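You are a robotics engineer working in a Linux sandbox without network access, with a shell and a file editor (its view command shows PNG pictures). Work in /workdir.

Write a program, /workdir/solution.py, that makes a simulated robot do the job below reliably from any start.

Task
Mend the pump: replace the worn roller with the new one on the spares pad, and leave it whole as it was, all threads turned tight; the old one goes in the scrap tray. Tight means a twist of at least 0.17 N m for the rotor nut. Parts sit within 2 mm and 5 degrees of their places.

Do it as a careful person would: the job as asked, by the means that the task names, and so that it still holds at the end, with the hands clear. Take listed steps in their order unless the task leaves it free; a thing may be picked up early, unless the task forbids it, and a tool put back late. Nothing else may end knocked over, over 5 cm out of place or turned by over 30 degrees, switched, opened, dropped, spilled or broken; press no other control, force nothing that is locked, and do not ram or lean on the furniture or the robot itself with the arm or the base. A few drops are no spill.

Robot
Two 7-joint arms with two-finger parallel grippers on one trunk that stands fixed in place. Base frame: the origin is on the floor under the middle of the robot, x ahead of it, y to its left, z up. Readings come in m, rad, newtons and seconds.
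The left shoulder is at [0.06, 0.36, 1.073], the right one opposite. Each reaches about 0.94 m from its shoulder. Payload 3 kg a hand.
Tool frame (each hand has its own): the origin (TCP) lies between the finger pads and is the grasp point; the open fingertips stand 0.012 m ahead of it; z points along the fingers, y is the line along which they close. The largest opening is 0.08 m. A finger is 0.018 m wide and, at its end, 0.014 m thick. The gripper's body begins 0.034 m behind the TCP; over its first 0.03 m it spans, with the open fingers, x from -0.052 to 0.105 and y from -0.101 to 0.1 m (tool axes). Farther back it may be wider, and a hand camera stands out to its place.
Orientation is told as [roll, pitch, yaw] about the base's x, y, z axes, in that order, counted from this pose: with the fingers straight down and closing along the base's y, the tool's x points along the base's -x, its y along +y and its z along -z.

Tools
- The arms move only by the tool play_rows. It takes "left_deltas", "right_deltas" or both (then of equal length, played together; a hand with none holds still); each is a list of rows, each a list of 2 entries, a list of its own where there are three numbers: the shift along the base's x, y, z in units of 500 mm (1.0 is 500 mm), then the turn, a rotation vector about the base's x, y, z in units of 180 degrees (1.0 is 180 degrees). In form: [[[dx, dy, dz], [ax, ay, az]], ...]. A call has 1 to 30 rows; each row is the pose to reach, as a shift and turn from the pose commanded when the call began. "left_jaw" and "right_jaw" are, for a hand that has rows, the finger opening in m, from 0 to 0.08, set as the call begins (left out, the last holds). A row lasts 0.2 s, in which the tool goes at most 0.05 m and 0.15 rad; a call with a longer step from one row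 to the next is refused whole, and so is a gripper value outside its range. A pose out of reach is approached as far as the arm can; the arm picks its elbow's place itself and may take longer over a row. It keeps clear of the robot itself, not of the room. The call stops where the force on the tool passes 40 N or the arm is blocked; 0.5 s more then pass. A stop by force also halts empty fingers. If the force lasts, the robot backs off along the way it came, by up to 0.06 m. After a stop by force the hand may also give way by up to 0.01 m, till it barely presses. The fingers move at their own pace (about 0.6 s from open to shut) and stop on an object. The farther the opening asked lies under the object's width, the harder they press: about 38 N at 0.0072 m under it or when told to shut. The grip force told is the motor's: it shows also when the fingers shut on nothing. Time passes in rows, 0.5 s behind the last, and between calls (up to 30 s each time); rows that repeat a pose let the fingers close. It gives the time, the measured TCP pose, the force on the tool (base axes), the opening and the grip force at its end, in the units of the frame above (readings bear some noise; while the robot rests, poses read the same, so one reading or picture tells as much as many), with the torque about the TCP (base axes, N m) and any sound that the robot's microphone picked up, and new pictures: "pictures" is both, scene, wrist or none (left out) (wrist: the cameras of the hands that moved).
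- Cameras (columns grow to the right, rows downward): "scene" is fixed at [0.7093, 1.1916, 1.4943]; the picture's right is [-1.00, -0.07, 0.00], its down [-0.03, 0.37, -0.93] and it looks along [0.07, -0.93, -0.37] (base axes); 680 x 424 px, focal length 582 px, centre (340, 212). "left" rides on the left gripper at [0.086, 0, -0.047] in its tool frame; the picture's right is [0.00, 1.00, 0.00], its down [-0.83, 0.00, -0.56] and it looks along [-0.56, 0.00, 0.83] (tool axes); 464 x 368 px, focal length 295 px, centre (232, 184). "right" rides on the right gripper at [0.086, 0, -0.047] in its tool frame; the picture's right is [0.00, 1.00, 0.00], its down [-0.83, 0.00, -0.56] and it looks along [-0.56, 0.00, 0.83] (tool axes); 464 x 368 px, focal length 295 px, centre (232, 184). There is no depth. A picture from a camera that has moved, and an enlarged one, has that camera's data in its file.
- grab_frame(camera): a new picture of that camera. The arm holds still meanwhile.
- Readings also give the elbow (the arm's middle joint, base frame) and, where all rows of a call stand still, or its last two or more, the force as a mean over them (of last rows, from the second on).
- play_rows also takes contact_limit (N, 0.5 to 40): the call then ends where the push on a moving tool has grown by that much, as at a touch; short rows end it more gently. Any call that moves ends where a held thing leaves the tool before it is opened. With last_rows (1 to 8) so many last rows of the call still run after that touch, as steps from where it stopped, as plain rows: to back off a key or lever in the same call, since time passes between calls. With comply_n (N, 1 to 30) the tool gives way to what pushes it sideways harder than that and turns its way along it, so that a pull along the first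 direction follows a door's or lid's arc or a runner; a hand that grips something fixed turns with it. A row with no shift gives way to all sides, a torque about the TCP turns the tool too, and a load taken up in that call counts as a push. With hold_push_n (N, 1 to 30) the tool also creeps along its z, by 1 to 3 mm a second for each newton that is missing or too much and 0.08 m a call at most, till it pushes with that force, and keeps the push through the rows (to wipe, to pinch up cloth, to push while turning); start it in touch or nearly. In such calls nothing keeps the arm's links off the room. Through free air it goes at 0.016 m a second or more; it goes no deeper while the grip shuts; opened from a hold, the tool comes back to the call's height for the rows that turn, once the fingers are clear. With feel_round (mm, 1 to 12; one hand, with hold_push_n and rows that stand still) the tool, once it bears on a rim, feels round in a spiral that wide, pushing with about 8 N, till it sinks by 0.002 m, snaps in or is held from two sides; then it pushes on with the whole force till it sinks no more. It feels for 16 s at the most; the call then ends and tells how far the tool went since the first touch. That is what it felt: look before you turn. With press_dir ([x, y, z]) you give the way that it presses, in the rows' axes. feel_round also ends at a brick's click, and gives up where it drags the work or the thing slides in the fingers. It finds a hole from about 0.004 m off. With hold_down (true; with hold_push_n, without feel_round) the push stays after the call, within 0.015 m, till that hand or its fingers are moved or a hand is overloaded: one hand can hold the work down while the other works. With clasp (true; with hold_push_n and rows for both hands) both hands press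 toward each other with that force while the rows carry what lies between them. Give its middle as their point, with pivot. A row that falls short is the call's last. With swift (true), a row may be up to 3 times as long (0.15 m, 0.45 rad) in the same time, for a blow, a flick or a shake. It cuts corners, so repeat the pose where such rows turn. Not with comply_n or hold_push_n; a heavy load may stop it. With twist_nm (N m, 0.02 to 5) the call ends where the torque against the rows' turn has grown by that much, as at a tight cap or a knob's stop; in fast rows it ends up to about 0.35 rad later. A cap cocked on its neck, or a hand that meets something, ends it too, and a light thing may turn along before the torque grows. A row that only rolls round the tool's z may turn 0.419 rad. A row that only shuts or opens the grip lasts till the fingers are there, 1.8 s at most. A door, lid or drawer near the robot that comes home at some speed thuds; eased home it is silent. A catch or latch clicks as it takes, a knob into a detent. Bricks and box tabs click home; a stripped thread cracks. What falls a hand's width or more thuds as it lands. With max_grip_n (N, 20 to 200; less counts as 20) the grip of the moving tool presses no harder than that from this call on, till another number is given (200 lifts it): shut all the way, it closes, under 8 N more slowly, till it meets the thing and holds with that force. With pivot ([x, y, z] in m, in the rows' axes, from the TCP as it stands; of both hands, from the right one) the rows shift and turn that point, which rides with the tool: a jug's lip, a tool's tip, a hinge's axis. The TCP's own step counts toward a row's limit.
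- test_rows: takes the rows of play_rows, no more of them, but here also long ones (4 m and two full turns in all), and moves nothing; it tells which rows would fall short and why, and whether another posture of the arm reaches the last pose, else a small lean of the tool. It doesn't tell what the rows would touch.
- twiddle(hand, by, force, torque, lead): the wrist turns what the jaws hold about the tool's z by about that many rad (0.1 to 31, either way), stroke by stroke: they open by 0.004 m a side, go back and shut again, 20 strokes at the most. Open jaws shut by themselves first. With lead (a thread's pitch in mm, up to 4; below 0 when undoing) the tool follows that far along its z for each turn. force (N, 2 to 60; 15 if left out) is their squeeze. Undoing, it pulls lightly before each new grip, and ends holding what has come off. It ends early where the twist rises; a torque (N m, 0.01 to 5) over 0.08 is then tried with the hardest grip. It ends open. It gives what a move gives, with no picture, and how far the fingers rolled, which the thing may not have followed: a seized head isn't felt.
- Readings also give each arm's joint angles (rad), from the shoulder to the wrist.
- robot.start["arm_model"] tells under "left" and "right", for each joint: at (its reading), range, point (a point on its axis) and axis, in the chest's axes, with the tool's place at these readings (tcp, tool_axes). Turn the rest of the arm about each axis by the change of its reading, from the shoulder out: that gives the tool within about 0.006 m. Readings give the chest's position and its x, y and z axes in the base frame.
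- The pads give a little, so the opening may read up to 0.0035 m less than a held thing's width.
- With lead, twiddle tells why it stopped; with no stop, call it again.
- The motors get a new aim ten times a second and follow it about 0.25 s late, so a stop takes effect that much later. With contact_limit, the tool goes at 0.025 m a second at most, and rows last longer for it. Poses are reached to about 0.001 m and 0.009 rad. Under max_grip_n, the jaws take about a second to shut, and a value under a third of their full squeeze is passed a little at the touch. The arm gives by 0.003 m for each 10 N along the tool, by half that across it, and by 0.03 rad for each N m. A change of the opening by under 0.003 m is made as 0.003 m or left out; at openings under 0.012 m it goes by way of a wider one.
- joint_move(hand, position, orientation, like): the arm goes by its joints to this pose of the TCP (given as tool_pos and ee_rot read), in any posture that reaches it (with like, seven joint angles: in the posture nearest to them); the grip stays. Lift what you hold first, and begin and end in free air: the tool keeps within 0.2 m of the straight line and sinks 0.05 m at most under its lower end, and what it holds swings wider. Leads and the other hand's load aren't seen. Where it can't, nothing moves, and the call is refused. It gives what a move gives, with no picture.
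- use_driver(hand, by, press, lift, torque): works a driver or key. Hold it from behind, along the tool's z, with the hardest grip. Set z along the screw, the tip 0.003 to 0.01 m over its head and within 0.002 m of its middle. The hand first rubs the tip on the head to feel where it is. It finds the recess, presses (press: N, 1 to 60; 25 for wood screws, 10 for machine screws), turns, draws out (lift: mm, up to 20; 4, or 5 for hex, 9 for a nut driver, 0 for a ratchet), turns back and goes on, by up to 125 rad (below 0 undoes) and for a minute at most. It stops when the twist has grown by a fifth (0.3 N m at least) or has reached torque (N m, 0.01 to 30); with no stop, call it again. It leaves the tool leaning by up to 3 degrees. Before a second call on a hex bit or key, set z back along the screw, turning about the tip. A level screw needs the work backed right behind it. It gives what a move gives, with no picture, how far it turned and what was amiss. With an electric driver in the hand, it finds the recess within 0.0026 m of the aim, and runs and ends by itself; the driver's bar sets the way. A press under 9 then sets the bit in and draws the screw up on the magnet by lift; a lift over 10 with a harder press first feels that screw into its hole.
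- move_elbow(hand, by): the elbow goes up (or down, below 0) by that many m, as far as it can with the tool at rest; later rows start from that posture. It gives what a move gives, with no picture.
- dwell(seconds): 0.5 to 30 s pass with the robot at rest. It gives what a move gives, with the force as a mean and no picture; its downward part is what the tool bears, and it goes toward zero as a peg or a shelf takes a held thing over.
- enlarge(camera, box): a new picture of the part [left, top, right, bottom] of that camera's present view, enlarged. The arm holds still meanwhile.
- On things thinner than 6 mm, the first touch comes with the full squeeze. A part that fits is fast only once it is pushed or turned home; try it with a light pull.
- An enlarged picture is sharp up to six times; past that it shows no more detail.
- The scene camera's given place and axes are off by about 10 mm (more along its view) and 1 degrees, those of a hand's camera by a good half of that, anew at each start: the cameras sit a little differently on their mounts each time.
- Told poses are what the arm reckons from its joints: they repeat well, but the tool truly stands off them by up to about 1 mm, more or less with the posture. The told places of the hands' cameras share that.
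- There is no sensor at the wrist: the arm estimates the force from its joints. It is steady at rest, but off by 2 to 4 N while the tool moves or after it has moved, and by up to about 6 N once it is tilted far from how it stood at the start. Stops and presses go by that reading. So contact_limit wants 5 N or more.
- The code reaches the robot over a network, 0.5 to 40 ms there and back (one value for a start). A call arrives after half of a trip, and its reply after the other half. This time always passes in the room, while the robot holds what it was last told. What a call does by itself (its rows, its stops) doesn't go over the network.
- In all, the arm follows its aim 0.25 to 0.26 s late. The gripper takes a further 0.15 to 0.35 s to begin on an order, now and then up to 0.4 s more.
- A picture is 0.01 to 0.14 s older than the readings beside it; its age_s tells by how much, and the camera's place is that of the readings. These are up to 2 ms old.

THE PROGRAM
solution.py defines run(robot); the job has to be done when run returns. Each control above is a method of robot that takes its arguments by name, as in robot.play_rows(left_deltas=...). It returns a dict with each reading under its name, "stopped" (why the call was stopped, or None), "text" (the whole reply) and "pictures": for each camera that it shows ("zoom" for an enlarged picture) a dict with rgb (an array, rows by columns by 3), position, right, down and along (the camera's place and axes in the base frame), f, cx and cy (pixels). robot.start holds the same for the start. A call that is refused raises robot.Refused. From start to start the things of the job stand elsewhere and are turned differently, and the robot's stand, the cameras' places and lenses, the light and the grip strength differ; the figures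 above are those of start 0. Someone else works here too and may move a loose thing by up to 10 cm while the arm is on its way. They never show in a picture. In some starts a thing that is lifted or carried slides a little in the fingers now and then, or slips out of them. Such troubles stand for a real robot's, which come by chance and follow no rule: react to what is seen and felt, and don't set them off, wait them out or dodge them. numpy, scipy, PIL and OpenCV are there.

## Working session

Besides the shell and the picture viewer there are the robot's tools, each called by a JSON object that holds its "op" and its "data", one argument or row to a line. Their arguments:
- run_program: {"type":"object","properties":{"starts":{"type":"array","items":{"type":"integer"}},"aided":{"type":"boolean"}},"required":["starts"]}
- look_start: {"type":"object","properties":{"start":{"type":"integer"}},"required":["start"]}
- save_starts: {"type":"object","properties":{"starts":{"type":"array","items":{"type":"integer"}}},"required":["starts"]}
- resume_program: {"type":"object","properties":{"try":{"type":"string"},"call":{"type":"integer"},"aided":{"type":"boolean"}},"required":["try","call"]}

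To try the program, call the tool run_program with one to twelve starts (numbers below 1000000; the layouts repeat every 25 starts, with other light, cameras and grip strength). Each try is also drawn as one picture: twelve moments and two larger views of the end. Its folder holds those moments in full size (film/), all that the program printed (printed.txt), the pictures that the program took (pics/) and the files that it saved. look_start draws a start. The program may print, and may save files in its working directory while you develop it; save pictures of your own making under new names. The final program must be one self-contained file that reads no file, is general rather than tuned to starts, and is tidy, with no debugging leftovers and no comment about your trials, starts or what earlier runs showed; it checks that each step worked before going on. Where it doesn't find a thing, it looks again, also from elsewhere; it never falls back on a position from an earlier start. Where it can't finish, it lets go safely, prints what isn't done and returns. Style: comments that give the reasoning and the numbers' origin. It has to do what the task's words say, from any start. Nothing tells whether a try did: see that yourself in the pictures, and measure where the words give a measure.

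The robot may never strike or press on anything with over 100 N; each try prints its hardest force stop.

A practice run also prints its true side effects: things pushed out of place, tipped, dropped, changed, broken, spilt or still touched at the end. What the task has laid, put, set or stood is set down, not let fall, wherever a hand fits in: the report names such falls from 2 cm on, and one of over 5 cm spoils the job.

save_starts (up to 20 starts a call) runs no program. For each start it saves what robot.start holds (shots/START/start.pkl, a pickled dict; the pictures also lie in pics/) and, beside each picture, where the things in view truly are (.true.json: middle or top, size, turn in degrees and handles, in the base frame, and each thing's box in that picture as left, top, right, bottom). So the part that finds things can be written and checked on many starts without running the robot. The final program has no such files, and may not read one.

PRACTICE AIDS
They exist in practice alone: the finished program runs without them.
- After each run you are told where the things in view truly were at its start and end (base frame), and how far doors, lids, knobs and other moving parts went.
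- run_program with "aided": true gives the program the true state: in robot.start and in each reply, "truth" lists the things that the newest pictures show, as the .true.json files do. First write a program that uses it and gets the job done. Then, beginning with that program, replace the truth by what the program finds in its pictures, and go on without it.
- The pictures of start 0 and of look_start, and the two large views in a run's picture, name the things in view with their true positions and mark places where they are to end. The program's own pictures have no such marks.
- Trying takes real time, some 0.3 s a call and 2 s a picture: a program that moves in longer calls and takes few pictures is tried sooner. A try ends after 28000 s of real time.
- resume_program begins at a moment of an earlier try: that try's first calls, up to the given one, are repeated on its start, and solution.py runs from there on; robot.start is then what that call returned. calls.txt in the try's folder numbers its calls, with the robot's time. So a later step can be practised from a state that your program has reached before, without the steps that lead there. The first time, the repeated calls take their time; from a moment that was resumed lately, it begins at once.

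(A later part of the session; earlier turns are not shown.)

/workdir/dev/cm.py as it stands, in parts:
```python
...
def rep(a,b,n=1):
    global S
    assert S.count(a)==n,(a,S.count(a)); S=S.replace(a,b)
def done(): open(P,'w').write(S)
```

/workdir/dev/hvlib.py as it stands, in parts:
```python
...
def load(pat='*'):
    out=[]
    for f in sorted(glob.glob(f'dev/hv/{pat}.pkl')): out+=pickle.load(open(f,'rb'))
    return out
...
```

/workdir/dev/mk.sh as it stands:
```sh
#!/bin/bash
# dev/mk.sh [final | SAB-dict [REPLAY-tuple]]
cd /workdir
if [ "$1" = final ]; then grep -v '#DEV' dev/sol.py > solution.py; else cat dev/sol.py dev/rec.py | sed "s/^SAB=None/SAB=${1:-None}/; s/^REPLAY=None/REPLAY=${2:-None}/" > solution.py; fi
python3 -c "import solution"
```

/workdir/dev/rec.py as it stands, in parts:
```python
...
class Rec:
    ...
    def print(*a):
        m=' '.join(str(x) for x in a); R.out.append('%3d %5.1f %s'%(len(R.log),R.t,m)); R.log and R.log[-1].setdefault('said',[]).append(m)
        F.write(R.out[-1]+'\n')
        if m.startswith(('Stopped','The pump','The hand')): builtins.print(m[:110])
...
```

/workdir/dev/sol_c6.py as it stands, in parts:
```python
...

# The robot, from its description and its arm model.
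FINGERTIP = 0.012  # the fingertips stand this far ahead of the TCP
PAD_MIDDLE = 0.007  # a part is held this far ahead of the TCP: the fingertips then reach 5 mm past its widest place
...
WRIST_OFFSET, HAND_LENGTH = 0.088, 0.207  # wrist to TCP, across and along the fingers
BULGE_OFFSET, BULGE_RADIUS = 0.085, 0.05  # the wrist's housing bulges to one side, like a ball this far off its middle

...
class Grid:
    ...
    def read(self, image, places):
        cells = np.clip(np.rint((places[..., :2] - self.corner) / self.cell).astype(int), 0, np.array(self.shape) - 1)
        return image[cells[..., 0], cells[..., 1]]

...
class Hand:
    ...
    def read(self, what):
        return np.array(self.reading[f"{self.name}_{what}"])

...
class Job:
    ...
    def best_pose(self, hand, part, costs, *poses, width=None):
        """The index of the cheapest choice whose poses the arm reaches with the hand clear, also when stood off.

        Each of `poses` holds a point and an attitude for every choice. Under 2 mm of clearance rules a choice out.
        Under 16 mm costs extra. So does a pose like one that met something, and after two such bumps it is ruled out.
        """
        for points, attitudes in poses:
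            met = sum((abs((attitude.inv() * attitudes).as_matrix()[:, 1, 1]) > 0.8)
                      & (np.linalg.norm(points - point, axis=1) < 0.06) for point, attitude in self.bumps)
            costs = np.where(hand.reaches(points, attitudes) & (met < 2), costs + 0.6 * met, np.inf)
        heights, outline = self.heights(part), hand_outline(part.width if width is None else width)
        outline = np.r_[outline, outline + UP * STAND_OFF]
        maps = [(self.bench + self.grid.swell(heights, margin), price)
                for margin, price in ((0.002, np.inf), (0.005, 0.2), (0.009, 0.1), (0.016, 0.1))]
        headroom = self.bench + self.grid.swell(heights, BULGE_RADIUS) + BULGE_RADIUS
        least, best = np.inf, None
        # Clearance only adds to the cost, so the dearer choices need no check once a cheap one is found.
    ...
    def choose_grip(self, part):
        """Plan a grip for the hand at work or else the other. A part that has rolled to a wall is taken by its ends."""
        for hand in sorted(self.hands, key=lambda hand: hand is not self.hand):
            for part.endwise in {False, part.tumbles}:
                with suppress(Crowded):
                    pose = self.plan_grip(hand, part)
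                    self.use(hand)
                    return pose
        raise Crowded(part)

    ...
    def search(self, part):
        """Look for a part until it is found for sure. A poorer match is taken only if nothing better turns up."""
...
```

{"op": "run_program", "data": {
  "starts": [294,295,296,297,298,299,300,301,302,303,304,305]
}}

```text
start 294: the program ran to its end; ended at 797 s after 510 calls; force stops 0; side effects: none; picture: runs/059_start294/film.png
truly, at the start (base frame, m): roller middle [0.767, 0.044, 0.947], turned -90.0 degrees; roller middle [0.767, -0.004, 0.947], turned -90.0 degrees; roller middle [0.651, 0.125, 0.884], turned 158.0 degrees; rotor plate middle [0.746, 0.02, 0.969], turned -90.0 degrees; rotor nut middle [0.753, 0.02, 0.984], turned -90.0 degrees; pump guard middle [0.753, 0.02, 0.972], turned -90.0 degrees; worn roller middle [0.725, 0.02, 0.947], turned -90.0 degrees; scrap top [0.718, -0.18, 0.874], turned -90.0 degrees; spares pad middle [0.708, 0.2, 0.871], turned -90.0 degrees; peristaltic pump middle [0.745, 0.02, 0.93], turned -90.0 degrees; scrap tray middle [0.718, -0.18, 0.882], turned -90.0 degrees
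truly, at the end (base frame, m): roller middle [0.766, 0.044, 0.947], turned -90.0 degrees; roller middle [0.767, -0.004, 0.947], turned -90.0 degrees; roller middle [0.725, 0.02, 0.947], turned -123.0 degrees; rotor plate middle [0.746, 0.021, 0.969], turned -90.0 degrees; rotor nut middle [0.753, 0.02, 0.984], turned 156.0 degrees; pump guard middle [0.753, 0.02, 0.972], turned -90.0 degrees; worn roller middle [0.724, -0.181, 0.888], turned -101.0 degrees; scrap top [0.718, -0.18, 0.874], turned -90.0 degrees
truly, parts that move: left lab cupboard door turns from 0 (shut) to 108 (open) degrees: 0 at the start, 0 to 0 on the way, 0 at the end; right lab cupboard door turns from 0 (shut) to 108 (open) degrees: 0 at the start, 0 to 0 on the way, 0 at the end
Trying again: the new roller is no longer where it was.
The pump is mended.

start 295: the program ran to its end; ended at 712 s after 461 calls; force stops 0; side effects: none; picture: runs/059_start295/film.png
truly, at the start (base frame, m): roller middle [0.717, 0.094, 0.947], turned -90.0 degrees; roller middle [0.717, 0.046, 0.947], turned -90.0 degrees; roller middle [0.734, 0.206, 0.884], turned -14.0 degrees; rotor plate middle [0.696, 0.07, 0.969], turned -90.0 degrees; rotor nut middle [0.703, 0.07, 0.984], turned -90.0 degrees; pump guard middle [0.703, 0.07, 0.972], turned -90.0 degrees; worn roller middle [0.675, 0.07, 0.947], turned -90.0 degrees; scrap top [0.668, -0.13, 0.874], turned -90.0 degrees; scrap tray middle [0.668, -0.13, 0.882], turned -90.0 degrees; peristaltic pump middle [0.695, 0.07, 0.93], turned -90.0 degrees
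truly, at the end (base frame, m): roller middle [0.717, 0.094, 0.947], turned -90.0 degrees; roller middle [0.717, 0.046, 0.947], turned -90.0 degrees; roller middle [0.675, 0.07, 0.947], turned 66.0 degrees; rotor plate middle [0.696, 0.07, 0.969], turned -90.0 degrees; rotor nut middle [0.703, 0.07, 0.984], turned 158.0 degrees; pump guard middle [0.703, 0.07, 0.972], turned -90.0 degrees; worn roller middle [0.669, -0.131, 0.888], turned -91.0 degrees; scrap top [0.668, -0.13, 0.874], turned -90.0 degrees
truly, parts that move: left lab cupboard door turns from 0 (shut) to 108 (open) degrees: 0 at the start, 0 to 0 on the way, 0 at the end; right lab cupboard door turns from 0 (shut) to 108 (open) degrees: 0 at the start, 0 to 0 on the way, 0 at the end
The pump is mended.

start 296: the program ran to its end; ended at 750 s after 487 calls; force stops 0; side effects: none; picture: runs/059_start296/film.png
truly, at the start (base frame, m): roller middle [0.717, 0.094, 0.947], turned -90.0 degrees; roller middle [0.717, 0.046, 0.947], turned -90.0 degrees; roller middle [0.698, 0.314, 0.884], turned -107.0 degrees; rotor plate middle [0.696, 0.07, 0.969], turned -90.0 degrees; rotor nut middle [0.703, 0.07, 0.984], turned -90.0 degrees; pump guard middle [0.703, 0.07, 0.972], turned -90.0 degrees; worn roller middle [0.675, 0.07, 0.947], turned -90.0 degrees; scrap top [0.668, -0.13, 0.874], turned -90.0 degrees; scrap tray middle [0.668, -0.13, 0.882], turned -90.0 degrees; peristaltic pump middle [0.695, 0.07, 0.93], turned -90.0 degrees
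truly, at the end (base frame, m): roller middle [0.717, 0.094, 0.947], turned -90.0 degrees; roller middle [0.717, 0.046, 0.947], turned -90.0 degrees; roller middle [0.675, 0.07, 0.947], turned 164.0 degrees; rotor plate middle [0.696, 0.07, 0.969], turned -90.0 degrees; rotor nut middle [0.703, 0.07, 0.984], turned 150.0 degrees; pump guard middle [0.703, 0.07, 0.972], turned -90.0 degrees; worn roller middle [0.671, -0.132, 0.888], turned -90.0 degrees; scrap top [0.668, -0.13, 0.874], turned -90.0 degrees
truly, parts that move: left lab cupboard door turns from 0 (shut) to 108 (open) degrees: 0 at the start, 0 to 0 on the way, 0 at the end; right lab cupboard door turns from 0 (shut) to 108 (open) degrees: 0 at the start, 0 to 0 on the way, 0 at the end
The pump is mended.

start 297: the program ran to its end; ended at 782 s after 489 calls; force stops 0; side effects: none; picture: runs/059_start297/film.png
truly, at the start (base frame, m): roller middle [0.817, 0.144, 0.947], turned -90.0 degrees; roller middle [0.817, 0.096, 0.947], turned -90.0 degrees; roller middle [0.83, 0.359, 0.884], turned 130.0 degrees; rotor plate middle [0.796, 0.12, 0.969], turned -90.0 degrees; rotor nut middle [0.803, 0.12, 0.984], turned -90.0 degrees; pump guard middle [0.803, 0.12, 0.972], turned -90.0 degrees; worn roller middle [0.775, 0.12, 0.947], turned -90.0 degrees; scrap top [0.768, -0.08, 0.874], turned -90.0 degrees
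truly, at the end (base frame, m): roller middle [0.817, 0.144, 0.947], turned -90.0 degrees; roller middle [0.817, 0.096, 0.947], turned -90.0 degrees; roller middle [0.775, 0.12, 0.947], turned 41.0 degrees; rotor plate middle [0.796, 0.12, 0.969], turned -90.0 degrees; rotor nut middle [0.803, 0.12, 0.984], turned 167.0 degrees; pump guard middle [0.803, 0.12, 0.972], turned -89.0 degrees; worn roller middle [0.772, -0.08, 0.888], turned -105.0 degrees; scrap top [0.768, -0.08, 0.874], turned -90.0 degrees
truly, parts that move: left lab cupboard door turns from 0 (shut) to 108 (open) degrees: 0 at the start, 0 to 0 on the way, 0 at the end; right lab cupboard door turns from 0 (shut) to 108 (open) degrees: 0 at the start, 0 to 0 on the way, 0 at the end
The pump is mended.

start 298: the program ran to its end; ended at 852 s after 547 calls; force stops 0; side effects: none; picture: runs/059_start298/film.png
truly, at the start (base frame, m): roller middle [0.717, 0.144, 0.947], turned -90.0 degrees; roller middle [0.717, 0.096, 0.947], turned -90.0 degrees; roller middle [0.733, 0.246, 0.884], turned -133.0 degrees; rotor plate middle [0.696, 0.12, 0.969], turned -90.0 degrees; rotor nut middle [0.703, 0.12, 0.984], turned -90.0 degrees; pump guard middle [0.703, 0.12, 0.972], turned -90.0 degrees; worn roller middle [0.675, 0.12, 0.947], turned -90.0 degrees; scrap top [0.668, -0.08, 0.874], turned -90.0 degrees; spares pad middle [0.658, 0.3, 0.871], turned -90.0 degrees; scrap tray middle [0.668, -0.08, 0.882], turned -90.0 degrees
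truly, at the end (base frame, m): roller middle [0.716, 0.144, 0.947], turned -90.0 degrees; roller middle [0.674, 0.12, 0.947], turned -43.0 degrees; rotor plate middle [0.695, 0.12, 0.969], turned -90.0 degrees; rotor nut middle [0.703, 0.12, 0.984], turned 161.0 degrees; pump guard middle [0.703, 0.12, 0.972], turned -89.0 degrees; worn roller middle [0.67, -0.081, 0.888], turned -91.0 degrees; scrap top [0.668, -0.08, 0.874], turned -90.0 degrees; spares pad middle [0.658, 0.3, 0.871], turned -90.0 degrees
truly, parts that move: left lab cupboard door turns from 0 (shut) to 108 (open) degrees: 0 at the start, 0 to 0 on the way, 0 at the end; right lab cupboard door turns from 0 (shut) to 108 (open) degrees: 0 at the start, 0 to 0 on the way, 0 at the end
Trying again: the guard slipped out of the fingers.
Trying again: the guard is no longer where it was.
The pump is mended.

start 299: the program ran to its end; ended at 839 s after 529 calls; force stops 0; side effects: none; picture: runs/059_start299/film.png
truly, at the start (base frame, m): roller middle [0.717, 0.044, 0.947], turned -90.0 degrees; roller middle [0.717, -0.004, 0.947], turned -90.0 degrees; roller middle [0.773, 0.141, 0.884], turned 175.0 degrees; rotor plate middle [0.696, 0.02, 0.969], turned -90.0 degrees; rotor nut middle [0.703, 0.02, 0.984], turned -90.0 degrees; pump guard middle [0.703, 0.02, 0.972], turned -90.0 degrees; worn roller middle [0.675, 0.02, 0.947], turned -90.0 degrees; scrap top [0.668, -0.18, 0.874], turned -90.0 degrees; spares pad middle [0.658, 0.2, 0.871], turned -90.0 degrees; scrap tray middle [0.668, -0.18, 0.882], turned -90.0 degrees; peristaltic pump middle [0.695, 0.02, 0.93], turned -90.0 degrees
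truly, at the end (base frame, m): roller middle [0.675, 0.02, 0.947], turned -96.0 degrees; rotor plate middle [0.696, 0.02, 0.969], turned -90.0 degrees; rotor nut middle [0.703, 0.02, 0.984], turned 149.0 degrees; pump guard middle [0.703, 0.02, 0.972], turned -90.0 degrees; worn roller middle [0.67, -0.179, 0.888], turned -91.0 degrees; scrap top [0.669, -0.18, 0.874], turned -90.0 degrees
truly, parts that move: left lab cupboard door turns from 0 (shut) to 108 (open) degrees: 0 at the start, 0 to 0 on the way, 0 at the end; right lab cupboard door turns from 0 (shut) to 108 (open) degrees: 0 at the start, 0 to 0 on the way, 0 at the end
Trying again: the rotor nut is no longer where it was.
Trying again: the rotor nut has to be set down and taken squarely.
The pump is mended.

start 300: the program ran to its end; ended at 751 s after 461 calls; force stops 0; side effects: none; picture: runs/059_start300/film.png
truly, at the start (base frame, m): roller middle [0.817, 0.144, 0.947], turned -90.0 degrees; roller middle [0.817, 0.096, 0.947], turned -90.0 degrees; roller middle [0.851, 0.29, 0.884], turned 70.0 degrees; rotor plate middle [0.796, 0.12, 0.969], turned -90.0 degrees; rotor nut middle [0.803, 0.12, 0.984], turned -90.0 degrees; pump guard middle [0.803, 0.12, 0.972], turned -90.0 degrees; worn roller middle [0.775, 0.12, 0.947], turned -90.0 degrees; scrap top [0.768, -0.08, 0.874], turned -90.0 degrees; scrap tray middle [0.768, -0.08, 0.882], turned -90.0 degrees
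truly, at the end (base frame, m): roller middle [0.817, 0.144, 0.947], turned -90.0 degrees; roller middle [0.817, 0.096, 0.947], turned -90.0 degrees; roller middle [0.775, 0.12, 0.947], turned 49.0 degrees; rotor plate middle [0.796, 0.12, 0.969], turned -90.0 degrees; rotor nut middle [0.803, 0.12, 0.984], turned 162.0 degrees; pump guard middle [0.803, 0.12, 0.972], turned -91.0 degrees; worn roller middle [0.772, -0.08, 0.888], turned -89.0 degrees; scrap top [0.768, -0.08, 0.874], turned -90.0 degrees
truly, parts that move: left lab cupboard door turns from 0 (shut) to 108 (open) degrees: 0 at the start, 0 to 0 on the way, 0 at the end; right lab cupboard door turns from 0 (shut) to 108 (open) degrees: 0 at the start, 0 to 0 on the way, 0 at the end
The pump is mended.

start 301: the program ran to its end; ended at 773 s after 486 calls; force stops 0; side effects: none; picture: runs/059_start301/film.png
truly, at the start (base frame, m): roller middle [0.717, -0.006, 0.947], turned -90.0 degrees; roller middle [0.717, -0.054, 0.947], turned -90.0 degrees; roller middle [0.753, 0.168, 0.884], turned -36.0 degrees; rotor plate middle [0.696, -0.03, 0.969], turned -90.0 degrees; rotor nut middle [0.703, -0.03, 0.984], turned -90.0 degrees; pump guard middle [0.703, -0.03, 0.972], turned -90.0 degrees; worn roller middle [0.675, -0.03, 0.947], turned -90.0 degrees; scrap top [0.668, -0.23, 0.874], turned -90.0 degrees; spares pad middle [0.658, 0.15, 0.871], turned -90.0 degrees; scrap tray middle [0.668, -0.23, 0.882], turned -90.0 degrees
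truly, at the end (base frame, m): roller middle [0.717, -0.006, 0.947], turned -91.0 degrees; roller middle [0.717, -0.054, 0.947], turned -91.0 degrees; roller middle [0.675, -0.03, 0.947], turned -36.0 degrees; rotor plate middle [0.696, -0.03, 0.969], turned -90.0 degrees; rotor nut middle [0.703, -0.03, 0.984], turned -23.0 degrees; pump guard middle [0.703, -0.03, 0.972], turned -90.0 degrees; worn roller middle [0.67, -0.229, 0.888], turned -84.0 degrees; scrap top [0.669, -0.229, 0.874], turned -90.0 degrees
truly, parts that move: left lab cupboard door turns from 0 (shut) to 108 (open) degrees: 0 at the start, 0 to 0 on the way, 0 at the end; right lab cupboard door turns from 0 (shut) to 108 (open) degrees: 0 at the start, 0 to 0 on the way, 0 at the end
The pump is mended.

start 302: the program ran to its end; ended at 791 s after 485 calls; force stops 0; side effects: none; picture: runs/059_start302/film.png
truly, at the start (base frame, m): roller middle [0.817, 0.144, 0.947], turned -90.0 degrees; roller middle [0.817, 0.096, 0.947], turned -90.0 degrees; roller middle [0.744, 0.235, 0.884], turned -115.0 degrees; rotor plate middle [0.796, 0.12, 0.969], turned -90.0 degrees; rotor nut middle [0.803, 0.12, 0.984], turned -90.0 degrees; pump guard middle [0.803, 0.12, 0.972], turned -90.0 degrees; worn roller middle [0.775, 0.12, 0.947], turned -90.0 degrees; scrap top [0.768, -0.08, 0.874], turned -90.0 degrees; scrap tray middle [0.768, -0.08, 0.882], turned -90.0 degrees; spares pad middle [0.758, 0.3, 0.871], turned -90.0 degrees
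truly, at the end (base frame, m): roller middle [0.817, 0.144, 0.947], turned -90.0 degrees; roller middle [0.817, 0.096, 0.947], turned -90.0 degrees; roller middle [0.775, 0.12, 0.947], turned -32.0 degrees; rotor plate middle [0.796, 0.12, 0.969], turned -90.0 degrees; rotor nut middle [0.803, 0.12, 0.984], turned 162.0 degrees; pump guard middle [0.803, 0.12, 0.972], turned -90.0 degrees; worn roller middle [0.772, -0.079, 0.888], turned -91.0 degrees; scrap top [0.768, -0.08, 0.874], turned -90.0 degrees
truly, parts that move: left lab cupboard door turns from 0 (shut) to 108 (open) degrees: 0 at the start, 0 to 0 on the way, 0 at the end; right lab cupboard door turns from 0 (shut) to 108 (open) degrees: 0 at the start, 0 to 0 on the way, 0 at the end
Trying again: the guard slipped out of the fingers.
The pump is mended.

start 303: the program ran to its end; ended at 1035 s after 631 calls; force stops 0; side effects: none; picture: runs/059_start303/film.png
truly, at the start (base frame, m): roller middle [0.717, 0.144, 0.947], turned -90.0 degrees; roller middle [0.717, 0.096, 0.947], turned -90.0 degrees; roller middle [0.786, 0.242, 0.884], turned 120.0 degrees; rotor plate middle [0.696, 0.12, 0.969], turned -90.0 degrees; rotor nut middle [0.703, 0.12, 0.984], turned -90.0 degrees; pump guard middle [0.703, 0.12, 0.972], turned -90.0 degrees; worn roller middle [0.675, 0.12, 0.947], turned -90.0 degrees; scrap top [0.668, -0.08, 0.874], turned -90.0 degrees; scrap tray middle [0.668, -0.08, 0.882], turned -90.0 degrees; spares pad middle [0.658, 0.3, 0.871], turned -90.0 degrees; peristaltic pump middle [0.695, 0.12, 0.93], turned -90.0 degrees
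truly, at the end (base frame, m): roller middle [0.675, 0.12, 0.947], turned -149.0 degrees; rotor plate middle [0.696, 0.12, 0.969], turned -90.0 degrees; rotor nut middle [0.703, 0.12, 0.984], turned -33.0 degrees; pump guard middle [0.703, 0.12, 0.972], turned -90.0 degrees; worn roller middle [0.671, -0.081, 0.888], turned -90.0 degrees; scrap top [0.668, -0.08, 0.874], turned -90.0 degrees; spares pad middle [0.658, 0.3, 0.871], turned -90.0 degrees
truly, parts that move: left lab cupboard door turns from 0 (shut) to 108 (open) degrees: 0 at the start, 0 to 0 on the way, 0 at the end; right lab cupboard door turns from 0 (shut) to 108 (open) degrees: 0 at the start, 0 to 0 on the way, 0 at the end
Trying again: the rotor nut slipped out of the fingers.
Trying again: the rotor nut slipped out of the fingers.
Trying again: the rotor nut slipped out of the fingers.
Trying again: the rotor nut has to be set down and taken squarely.
The pump is mended.

start 304: the program ran to its end; ended at 742 s after 471 calls; force stops 0; side effects: none; picture: runs/059_start304/film.png
truly, at the start (base frame, m): roller middle [0.767, -0.006, 0.947], turned -90.0 degrees; roller middle [0.767, -0.054, 0.947], turned -90.0 degrees; roller middle [0.747, -0.146, 0.884], turned 105.0 degrees; rotor plate middle [0.746, -0.03, 0.969], turned -90.0 degrees; rotor nut middle [0.753, -0.03, 0.984], turned -90.0 degrees; pump guard middle [0.753, -0.03, 0.972], turned -90.0 degrees; worn roller middle [0.725, -0.03, 0.947], turned -90.0 degrees; scrap top [0.718, -0.23, 0.874], turned -90.0 degrees; scrap tray middle [0.718, -0.23, 0.882], turned -90.0 degrees
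truly, at the end (base frame, m): roller middle [0.767, -0.006, 0.947], turned -90.0 degrees; roller middle [0.767, -0.054, 0.947], turned -90.0 degrees; roller middle [0.725, -0.03, 0.947], turned 25.0 degrees; rotor plate middle [0.746, -0.03, 0.969], turned -90.0 degrees; rotor nut middle [0.753, -0.03, 0.984], turned 149.0 degrees; pump guard middle [0.753, -0.03, 0.972], turned -90.0 degrees; worn roller middle [0.719, -0.23, 0.888], turned -47.0 degrees; scrap top [0.719, -0.23, 0.874], turned -90.0 degrees
truly, parts that move: right lab cupboard door turns from 0 (shut) to 108 (open) degrees: 0 at the start, 0 to 0 on the way, 0 at the end
The pump is mended.

start 305: the program ran to its end; ended at 767 s after 478 calls; force stops 0; side effects: none; picture: runs/059_start305/film.png
truly, at the start (base frame, m): roller middle [0.767, 0.144, 0.947], turned -90.0 degrees; roller middle [0.767, 0.096, 0.947], turned -90.0 degrees; roller middle [0.673, 0.226, 0.884], turned 121.0 degrees; rotor plate middle [0.746, 0.12, 0.969], turned -90.0 degrees; rotor nut middle [0.753, 0.12, 0.984], turned -90.0 degrees; pump guard middle [0.753, 0.12, 0.972], turned -90.0 degrees; worn roller middle [0.725, 0.12, 0.947], turned -90.0 degrees; scrap top [0.718, -0.08, 0.874], turned -90.0 degrees; spares pad middle [0.708, 0.3, 0.871], turned -90.0 degrees; peristaltic pump middle [0.745, 0.12, 0.93], turned -90.0 degrees; scrap tray middle [0.718, -0.08, 0.882], turned -90.0 degrees
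truly, at the end (base frame, m): roller middle [0.767, 0.144, 0.947], turned -90.0 degrees; roller middle [0.766, 0.096, 0.947], turned -90.0 degrees; roller middle [0.725, 0.12, 0.947], turned 172.0 degrees; rotor plate middle [0.745, 0.12, 0.969], turned -90.0 degrees; rotor nut middle [0.753, 0.12, 0.984], turned 158.0 degrees; pump guard middle [0.753, 0.12, 0.972], turned -90.0 degrees; worn roller middle [0.72, -0.079, 0.888], turned -90.0 degrees; scrap top [0.718, -0.08, 0.874], turned -90.0 degrees
truly, parts that move: left lab cupboard door turns from 0 (shut) to 108 (open) degrees: 0 at the start, 0 to 0 on the way, 0 at the end; right lab cupboard door turns from 0 (shut) to 108 (open) degrees: 0 at the start, 0 to 0 on the way, 0 at the end
The pump is mended.
```

View /workdir/runs/059_start303/film.png

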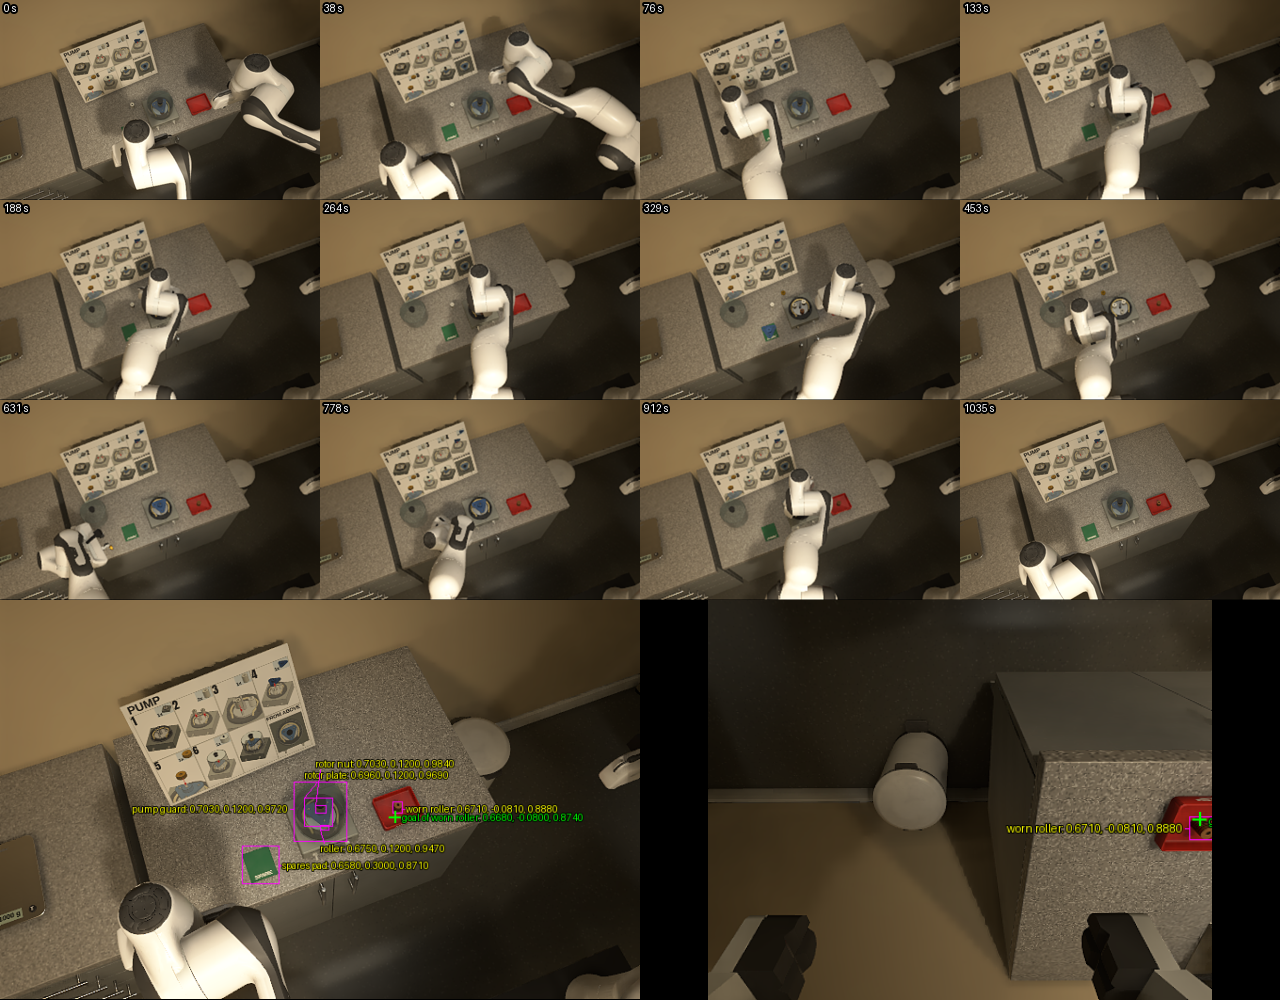

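```bash
cd /workdir; ls runs/059_start301; grep -n "twist_nm" runs/059_start301/calls.txt | cut -c1-420 | head; tail -3 runs/059_start301/calls.txt | cut -c1-300; for r in runs/059_*; do echo $r $(grep -c twist_nm $r/calls.txt); done
```

```text
calls.txt
film
film.png
pics
printed.txt
solution.py
484 769.2 s play_rows
485 769.9 s play_rows
486 773.1 s play_rows
runs/059_start294 0
runs/059_start295 0
runs/059_start296 0
runs/059_start297 0
runs/059_start298 0
runs/059_start299 0
runs/059_start300 0
runs/059_start301 0
runs/059_start302 0
runs/059_start303 0
runs/059_start304 0
runs/059_start305 0
```

```bash
cd /workdir; python3 - <<'E'
import glob,re,pickle,numpy as np
for f in sorted(glob.glob('runs/053*/log.txt')+glob.glob('runs/054*/log.txt')+glob.glob('runs/043*/log.txt')+glob.glob('runs/050*/log.txt')):
    T=open(f).read()
    g=re.findall(r'G guard (\S+)',T); n=re.findall(r'G rotor nut (\S+)',T); p=re.findall(r'G rotor plate (\S+)',T)
    if not n: continue
    D=pickle.load(open(f[:-7]+'data.pkl','rb'))
    tr=[t for l in D['log'] for t in (l['rep'].get('truth') or []) if t['name']=='rotor nut']
    t=re.findall(r' T \S+ (stopped in row \d+)?',T)
    print(f[5:17],'nut-plate %.1f'%((float(n[-1])-float(p[-1]))*1000),'yaw',tr and tr[-1]['yaw'],tr and tr[-1]['foot_top_z'],[x[-2:] for x in t])
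E
```

```text
043_start230 nut-plate 13.9 yaw 157.0 [0.977, 0.991] ['', ' 2', ' 3']
043_start231 nut-plate 14.1 yaw 106.0 [0.977, 0.991] ['', ' 2', ' 2']
043_start232 nut-plate 14.1 yaw -169.0 [0.977, 0.991] ['', ' 2', ' 2']
043_start233 nut-plate 13.9 yaw 149.0 [0.977, 0.991] ['', ' 2', ' 3']
043_start234 nut-plate 14.1 yaw 161.0 [0.977, 0.991] [' 4', ' 2']
043_start236 nut-plate 13.8 yaw 150.0 [0.977, 0.991] ['', ' 3', ' 3']
043_start237 nut-plate 14.0 yaw 151.0 [0.977, 0.991] ['', ' 2', ' 2']
043_start238 nut-plate 14.0 yaw 88.0 [0.977, 0.991] ['', ' 3', ' 4']
043_start239 nut-plate 14.1 yaw 159.0 [0.977, 0.991] ['', ' 2', ' 2']
043_start240 nut-plate 14.0 yaw 162.0 [0.977, 0.991] ['', ' 2', ' 2']
043_start241 nut-plate 14.2 yaw 156.0 [0.977, 0.991] ['', ' 2', ' 2']
043_start242 nut-plate 14.0 yaw 153.0 [0.977, 0.991] ['', ' 2', ' 2']
050_start207 nut-plate 13.8 yaw 171.0 [0.977, 0.991] ['', ' 2', ' 2']
050_start210 nut-plate 14.0 yaw 142.0 [0.977, 0.991] ['', ' 2', ' 2']
050_start211 nut-plate 13.9 yaw 97.0 [0.977, 0.991] [' 4', ' 2']
050_start214 nut-plate 14.0 yaw 161.0 [0.977, 0.991] ['11', ' 2']
050_start215 nut-plate 14.1 yaw 162.0 [0.977, 0.991] ['', ' 2', ' 2']
053_start270 nut-plate 13.9 yaw 160.0 [0.977, 0.991] [' 9', ' 2']
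053_start271 nut-plate 14.3 yaw 158.0 [0.977, 0.991] [' 4', ' 2']
053_start285 nut-plate 13.6 yaw 150.0 [0.977, 0.991] ['', ' 2', ' 2']
053_start287 nut-plate 13.8 yaw 149.0 [0.977, 0.991] ['', ' 2', ' 3']
054_start200 nut-plate 14.0 yaw -175.0 [0.977, 0.991] ['', ' 4', ' 4']
054_start202 nut-plate 14.1 yaw 168.0 [0.977, 0.991] ['', ' 2', ' 2']
054_start204 nut-plate 14.2 yaw 152.0 [0.977, 0.991] ['', ' 2', ' 3']
054_start205 nut-plate 14.1 yaw 74.0 [0.977, 0.991] [' 5', ' 2']
054_start206 nut-plate 14.1 yaw 0.0 [0.977, 0.991] ['', ' 4', ' 2']
054_start216 nut-plate 14.1 yaw 155.0 [0.977, 0.991] ['', ' 2', ' 2']
```

```bash
cd /workdir; cat > /tmp/ed.py <<'E'
exec(open('/workdir/dev/cm.py').read())
rep('''# The robot, from its description and its arm model.
''','''# The robot, from its description and its arm model; the wrist's housing is measured on it.
''')
rep('''  # the wrist's housing bulges to one side, like a ball this far off its middle''','''  # that housing bulges to one side, like a ball this far off the wrist's middle''')
rep('''            for part.endwise in {False, part.tumbles}:
''','''            for endwise in (False, True) if part.tumbles else (False,):
                part.endwise = endwise
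''')
rep('''        for points, attitudes in poses:
            met = sum(''','''        for points, attitudes in poses:
            # Two poses are alike if they are within 6 cm and close the fingers along much the same line.
            met = sum(''')
done()
E
python3 /tmp/ed.py; dev/mk.sh final; awk 'length>120' solution.py; diff dev/sol_c6.py dev/sol.py; python3 - <<'E'
import ast,re
src=open('/workdir/solution.py').read(); t=ast.parse(src)
names=[n.name for n in ast.walk(t) if isinstance(n,(ast.FunctionDef,ast.ClassDef))]+[x.id for n in t.body if isinstance(n,ast.Assign) for tg in n.targets for x in ast.walk(tg) if isinstance(x,ast.Name)]+[a.asname or a.name for n in t.body if isinstance(n,(ast.Import,ast.ImportFrom)) for a in n.names]
print('unused:',[n for n in names if len(re.findall(r'\b'+n+r'\b',src))<2])
print([l for l in src.splitlines() if re.search(r'#.*\b(start \d|trial|run showed|earlier run|TODO)',l)])
E
```

```text
28c28
< # The robot, from its description and its arm model.
---
> # The robot, from its description and its arm model; the wrist's housing is measured on it.
33c33
< BULGE_OFFSET, BULGE_RADIUS = 0.085, 0.05  # the wrist's housing bulges to one side, like a ball this far off its middle
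---
> BULGE_OFFSET, BULGE_RADIUS = 0.085, 0.05  # that housing bulges to one side, like a ball this far off the wrist's middle
1028a1029
>             # Two poses are alike if they are within 6 cm and close the fingers along much the same line.
1085c1086,1087
<             for part.endwise in {False, part.tumbles}:
---
>             for endwise in (False, True) if part.tumbles else (False,):
>                 part.endwise = endwise
unused: ['run']
[]
```

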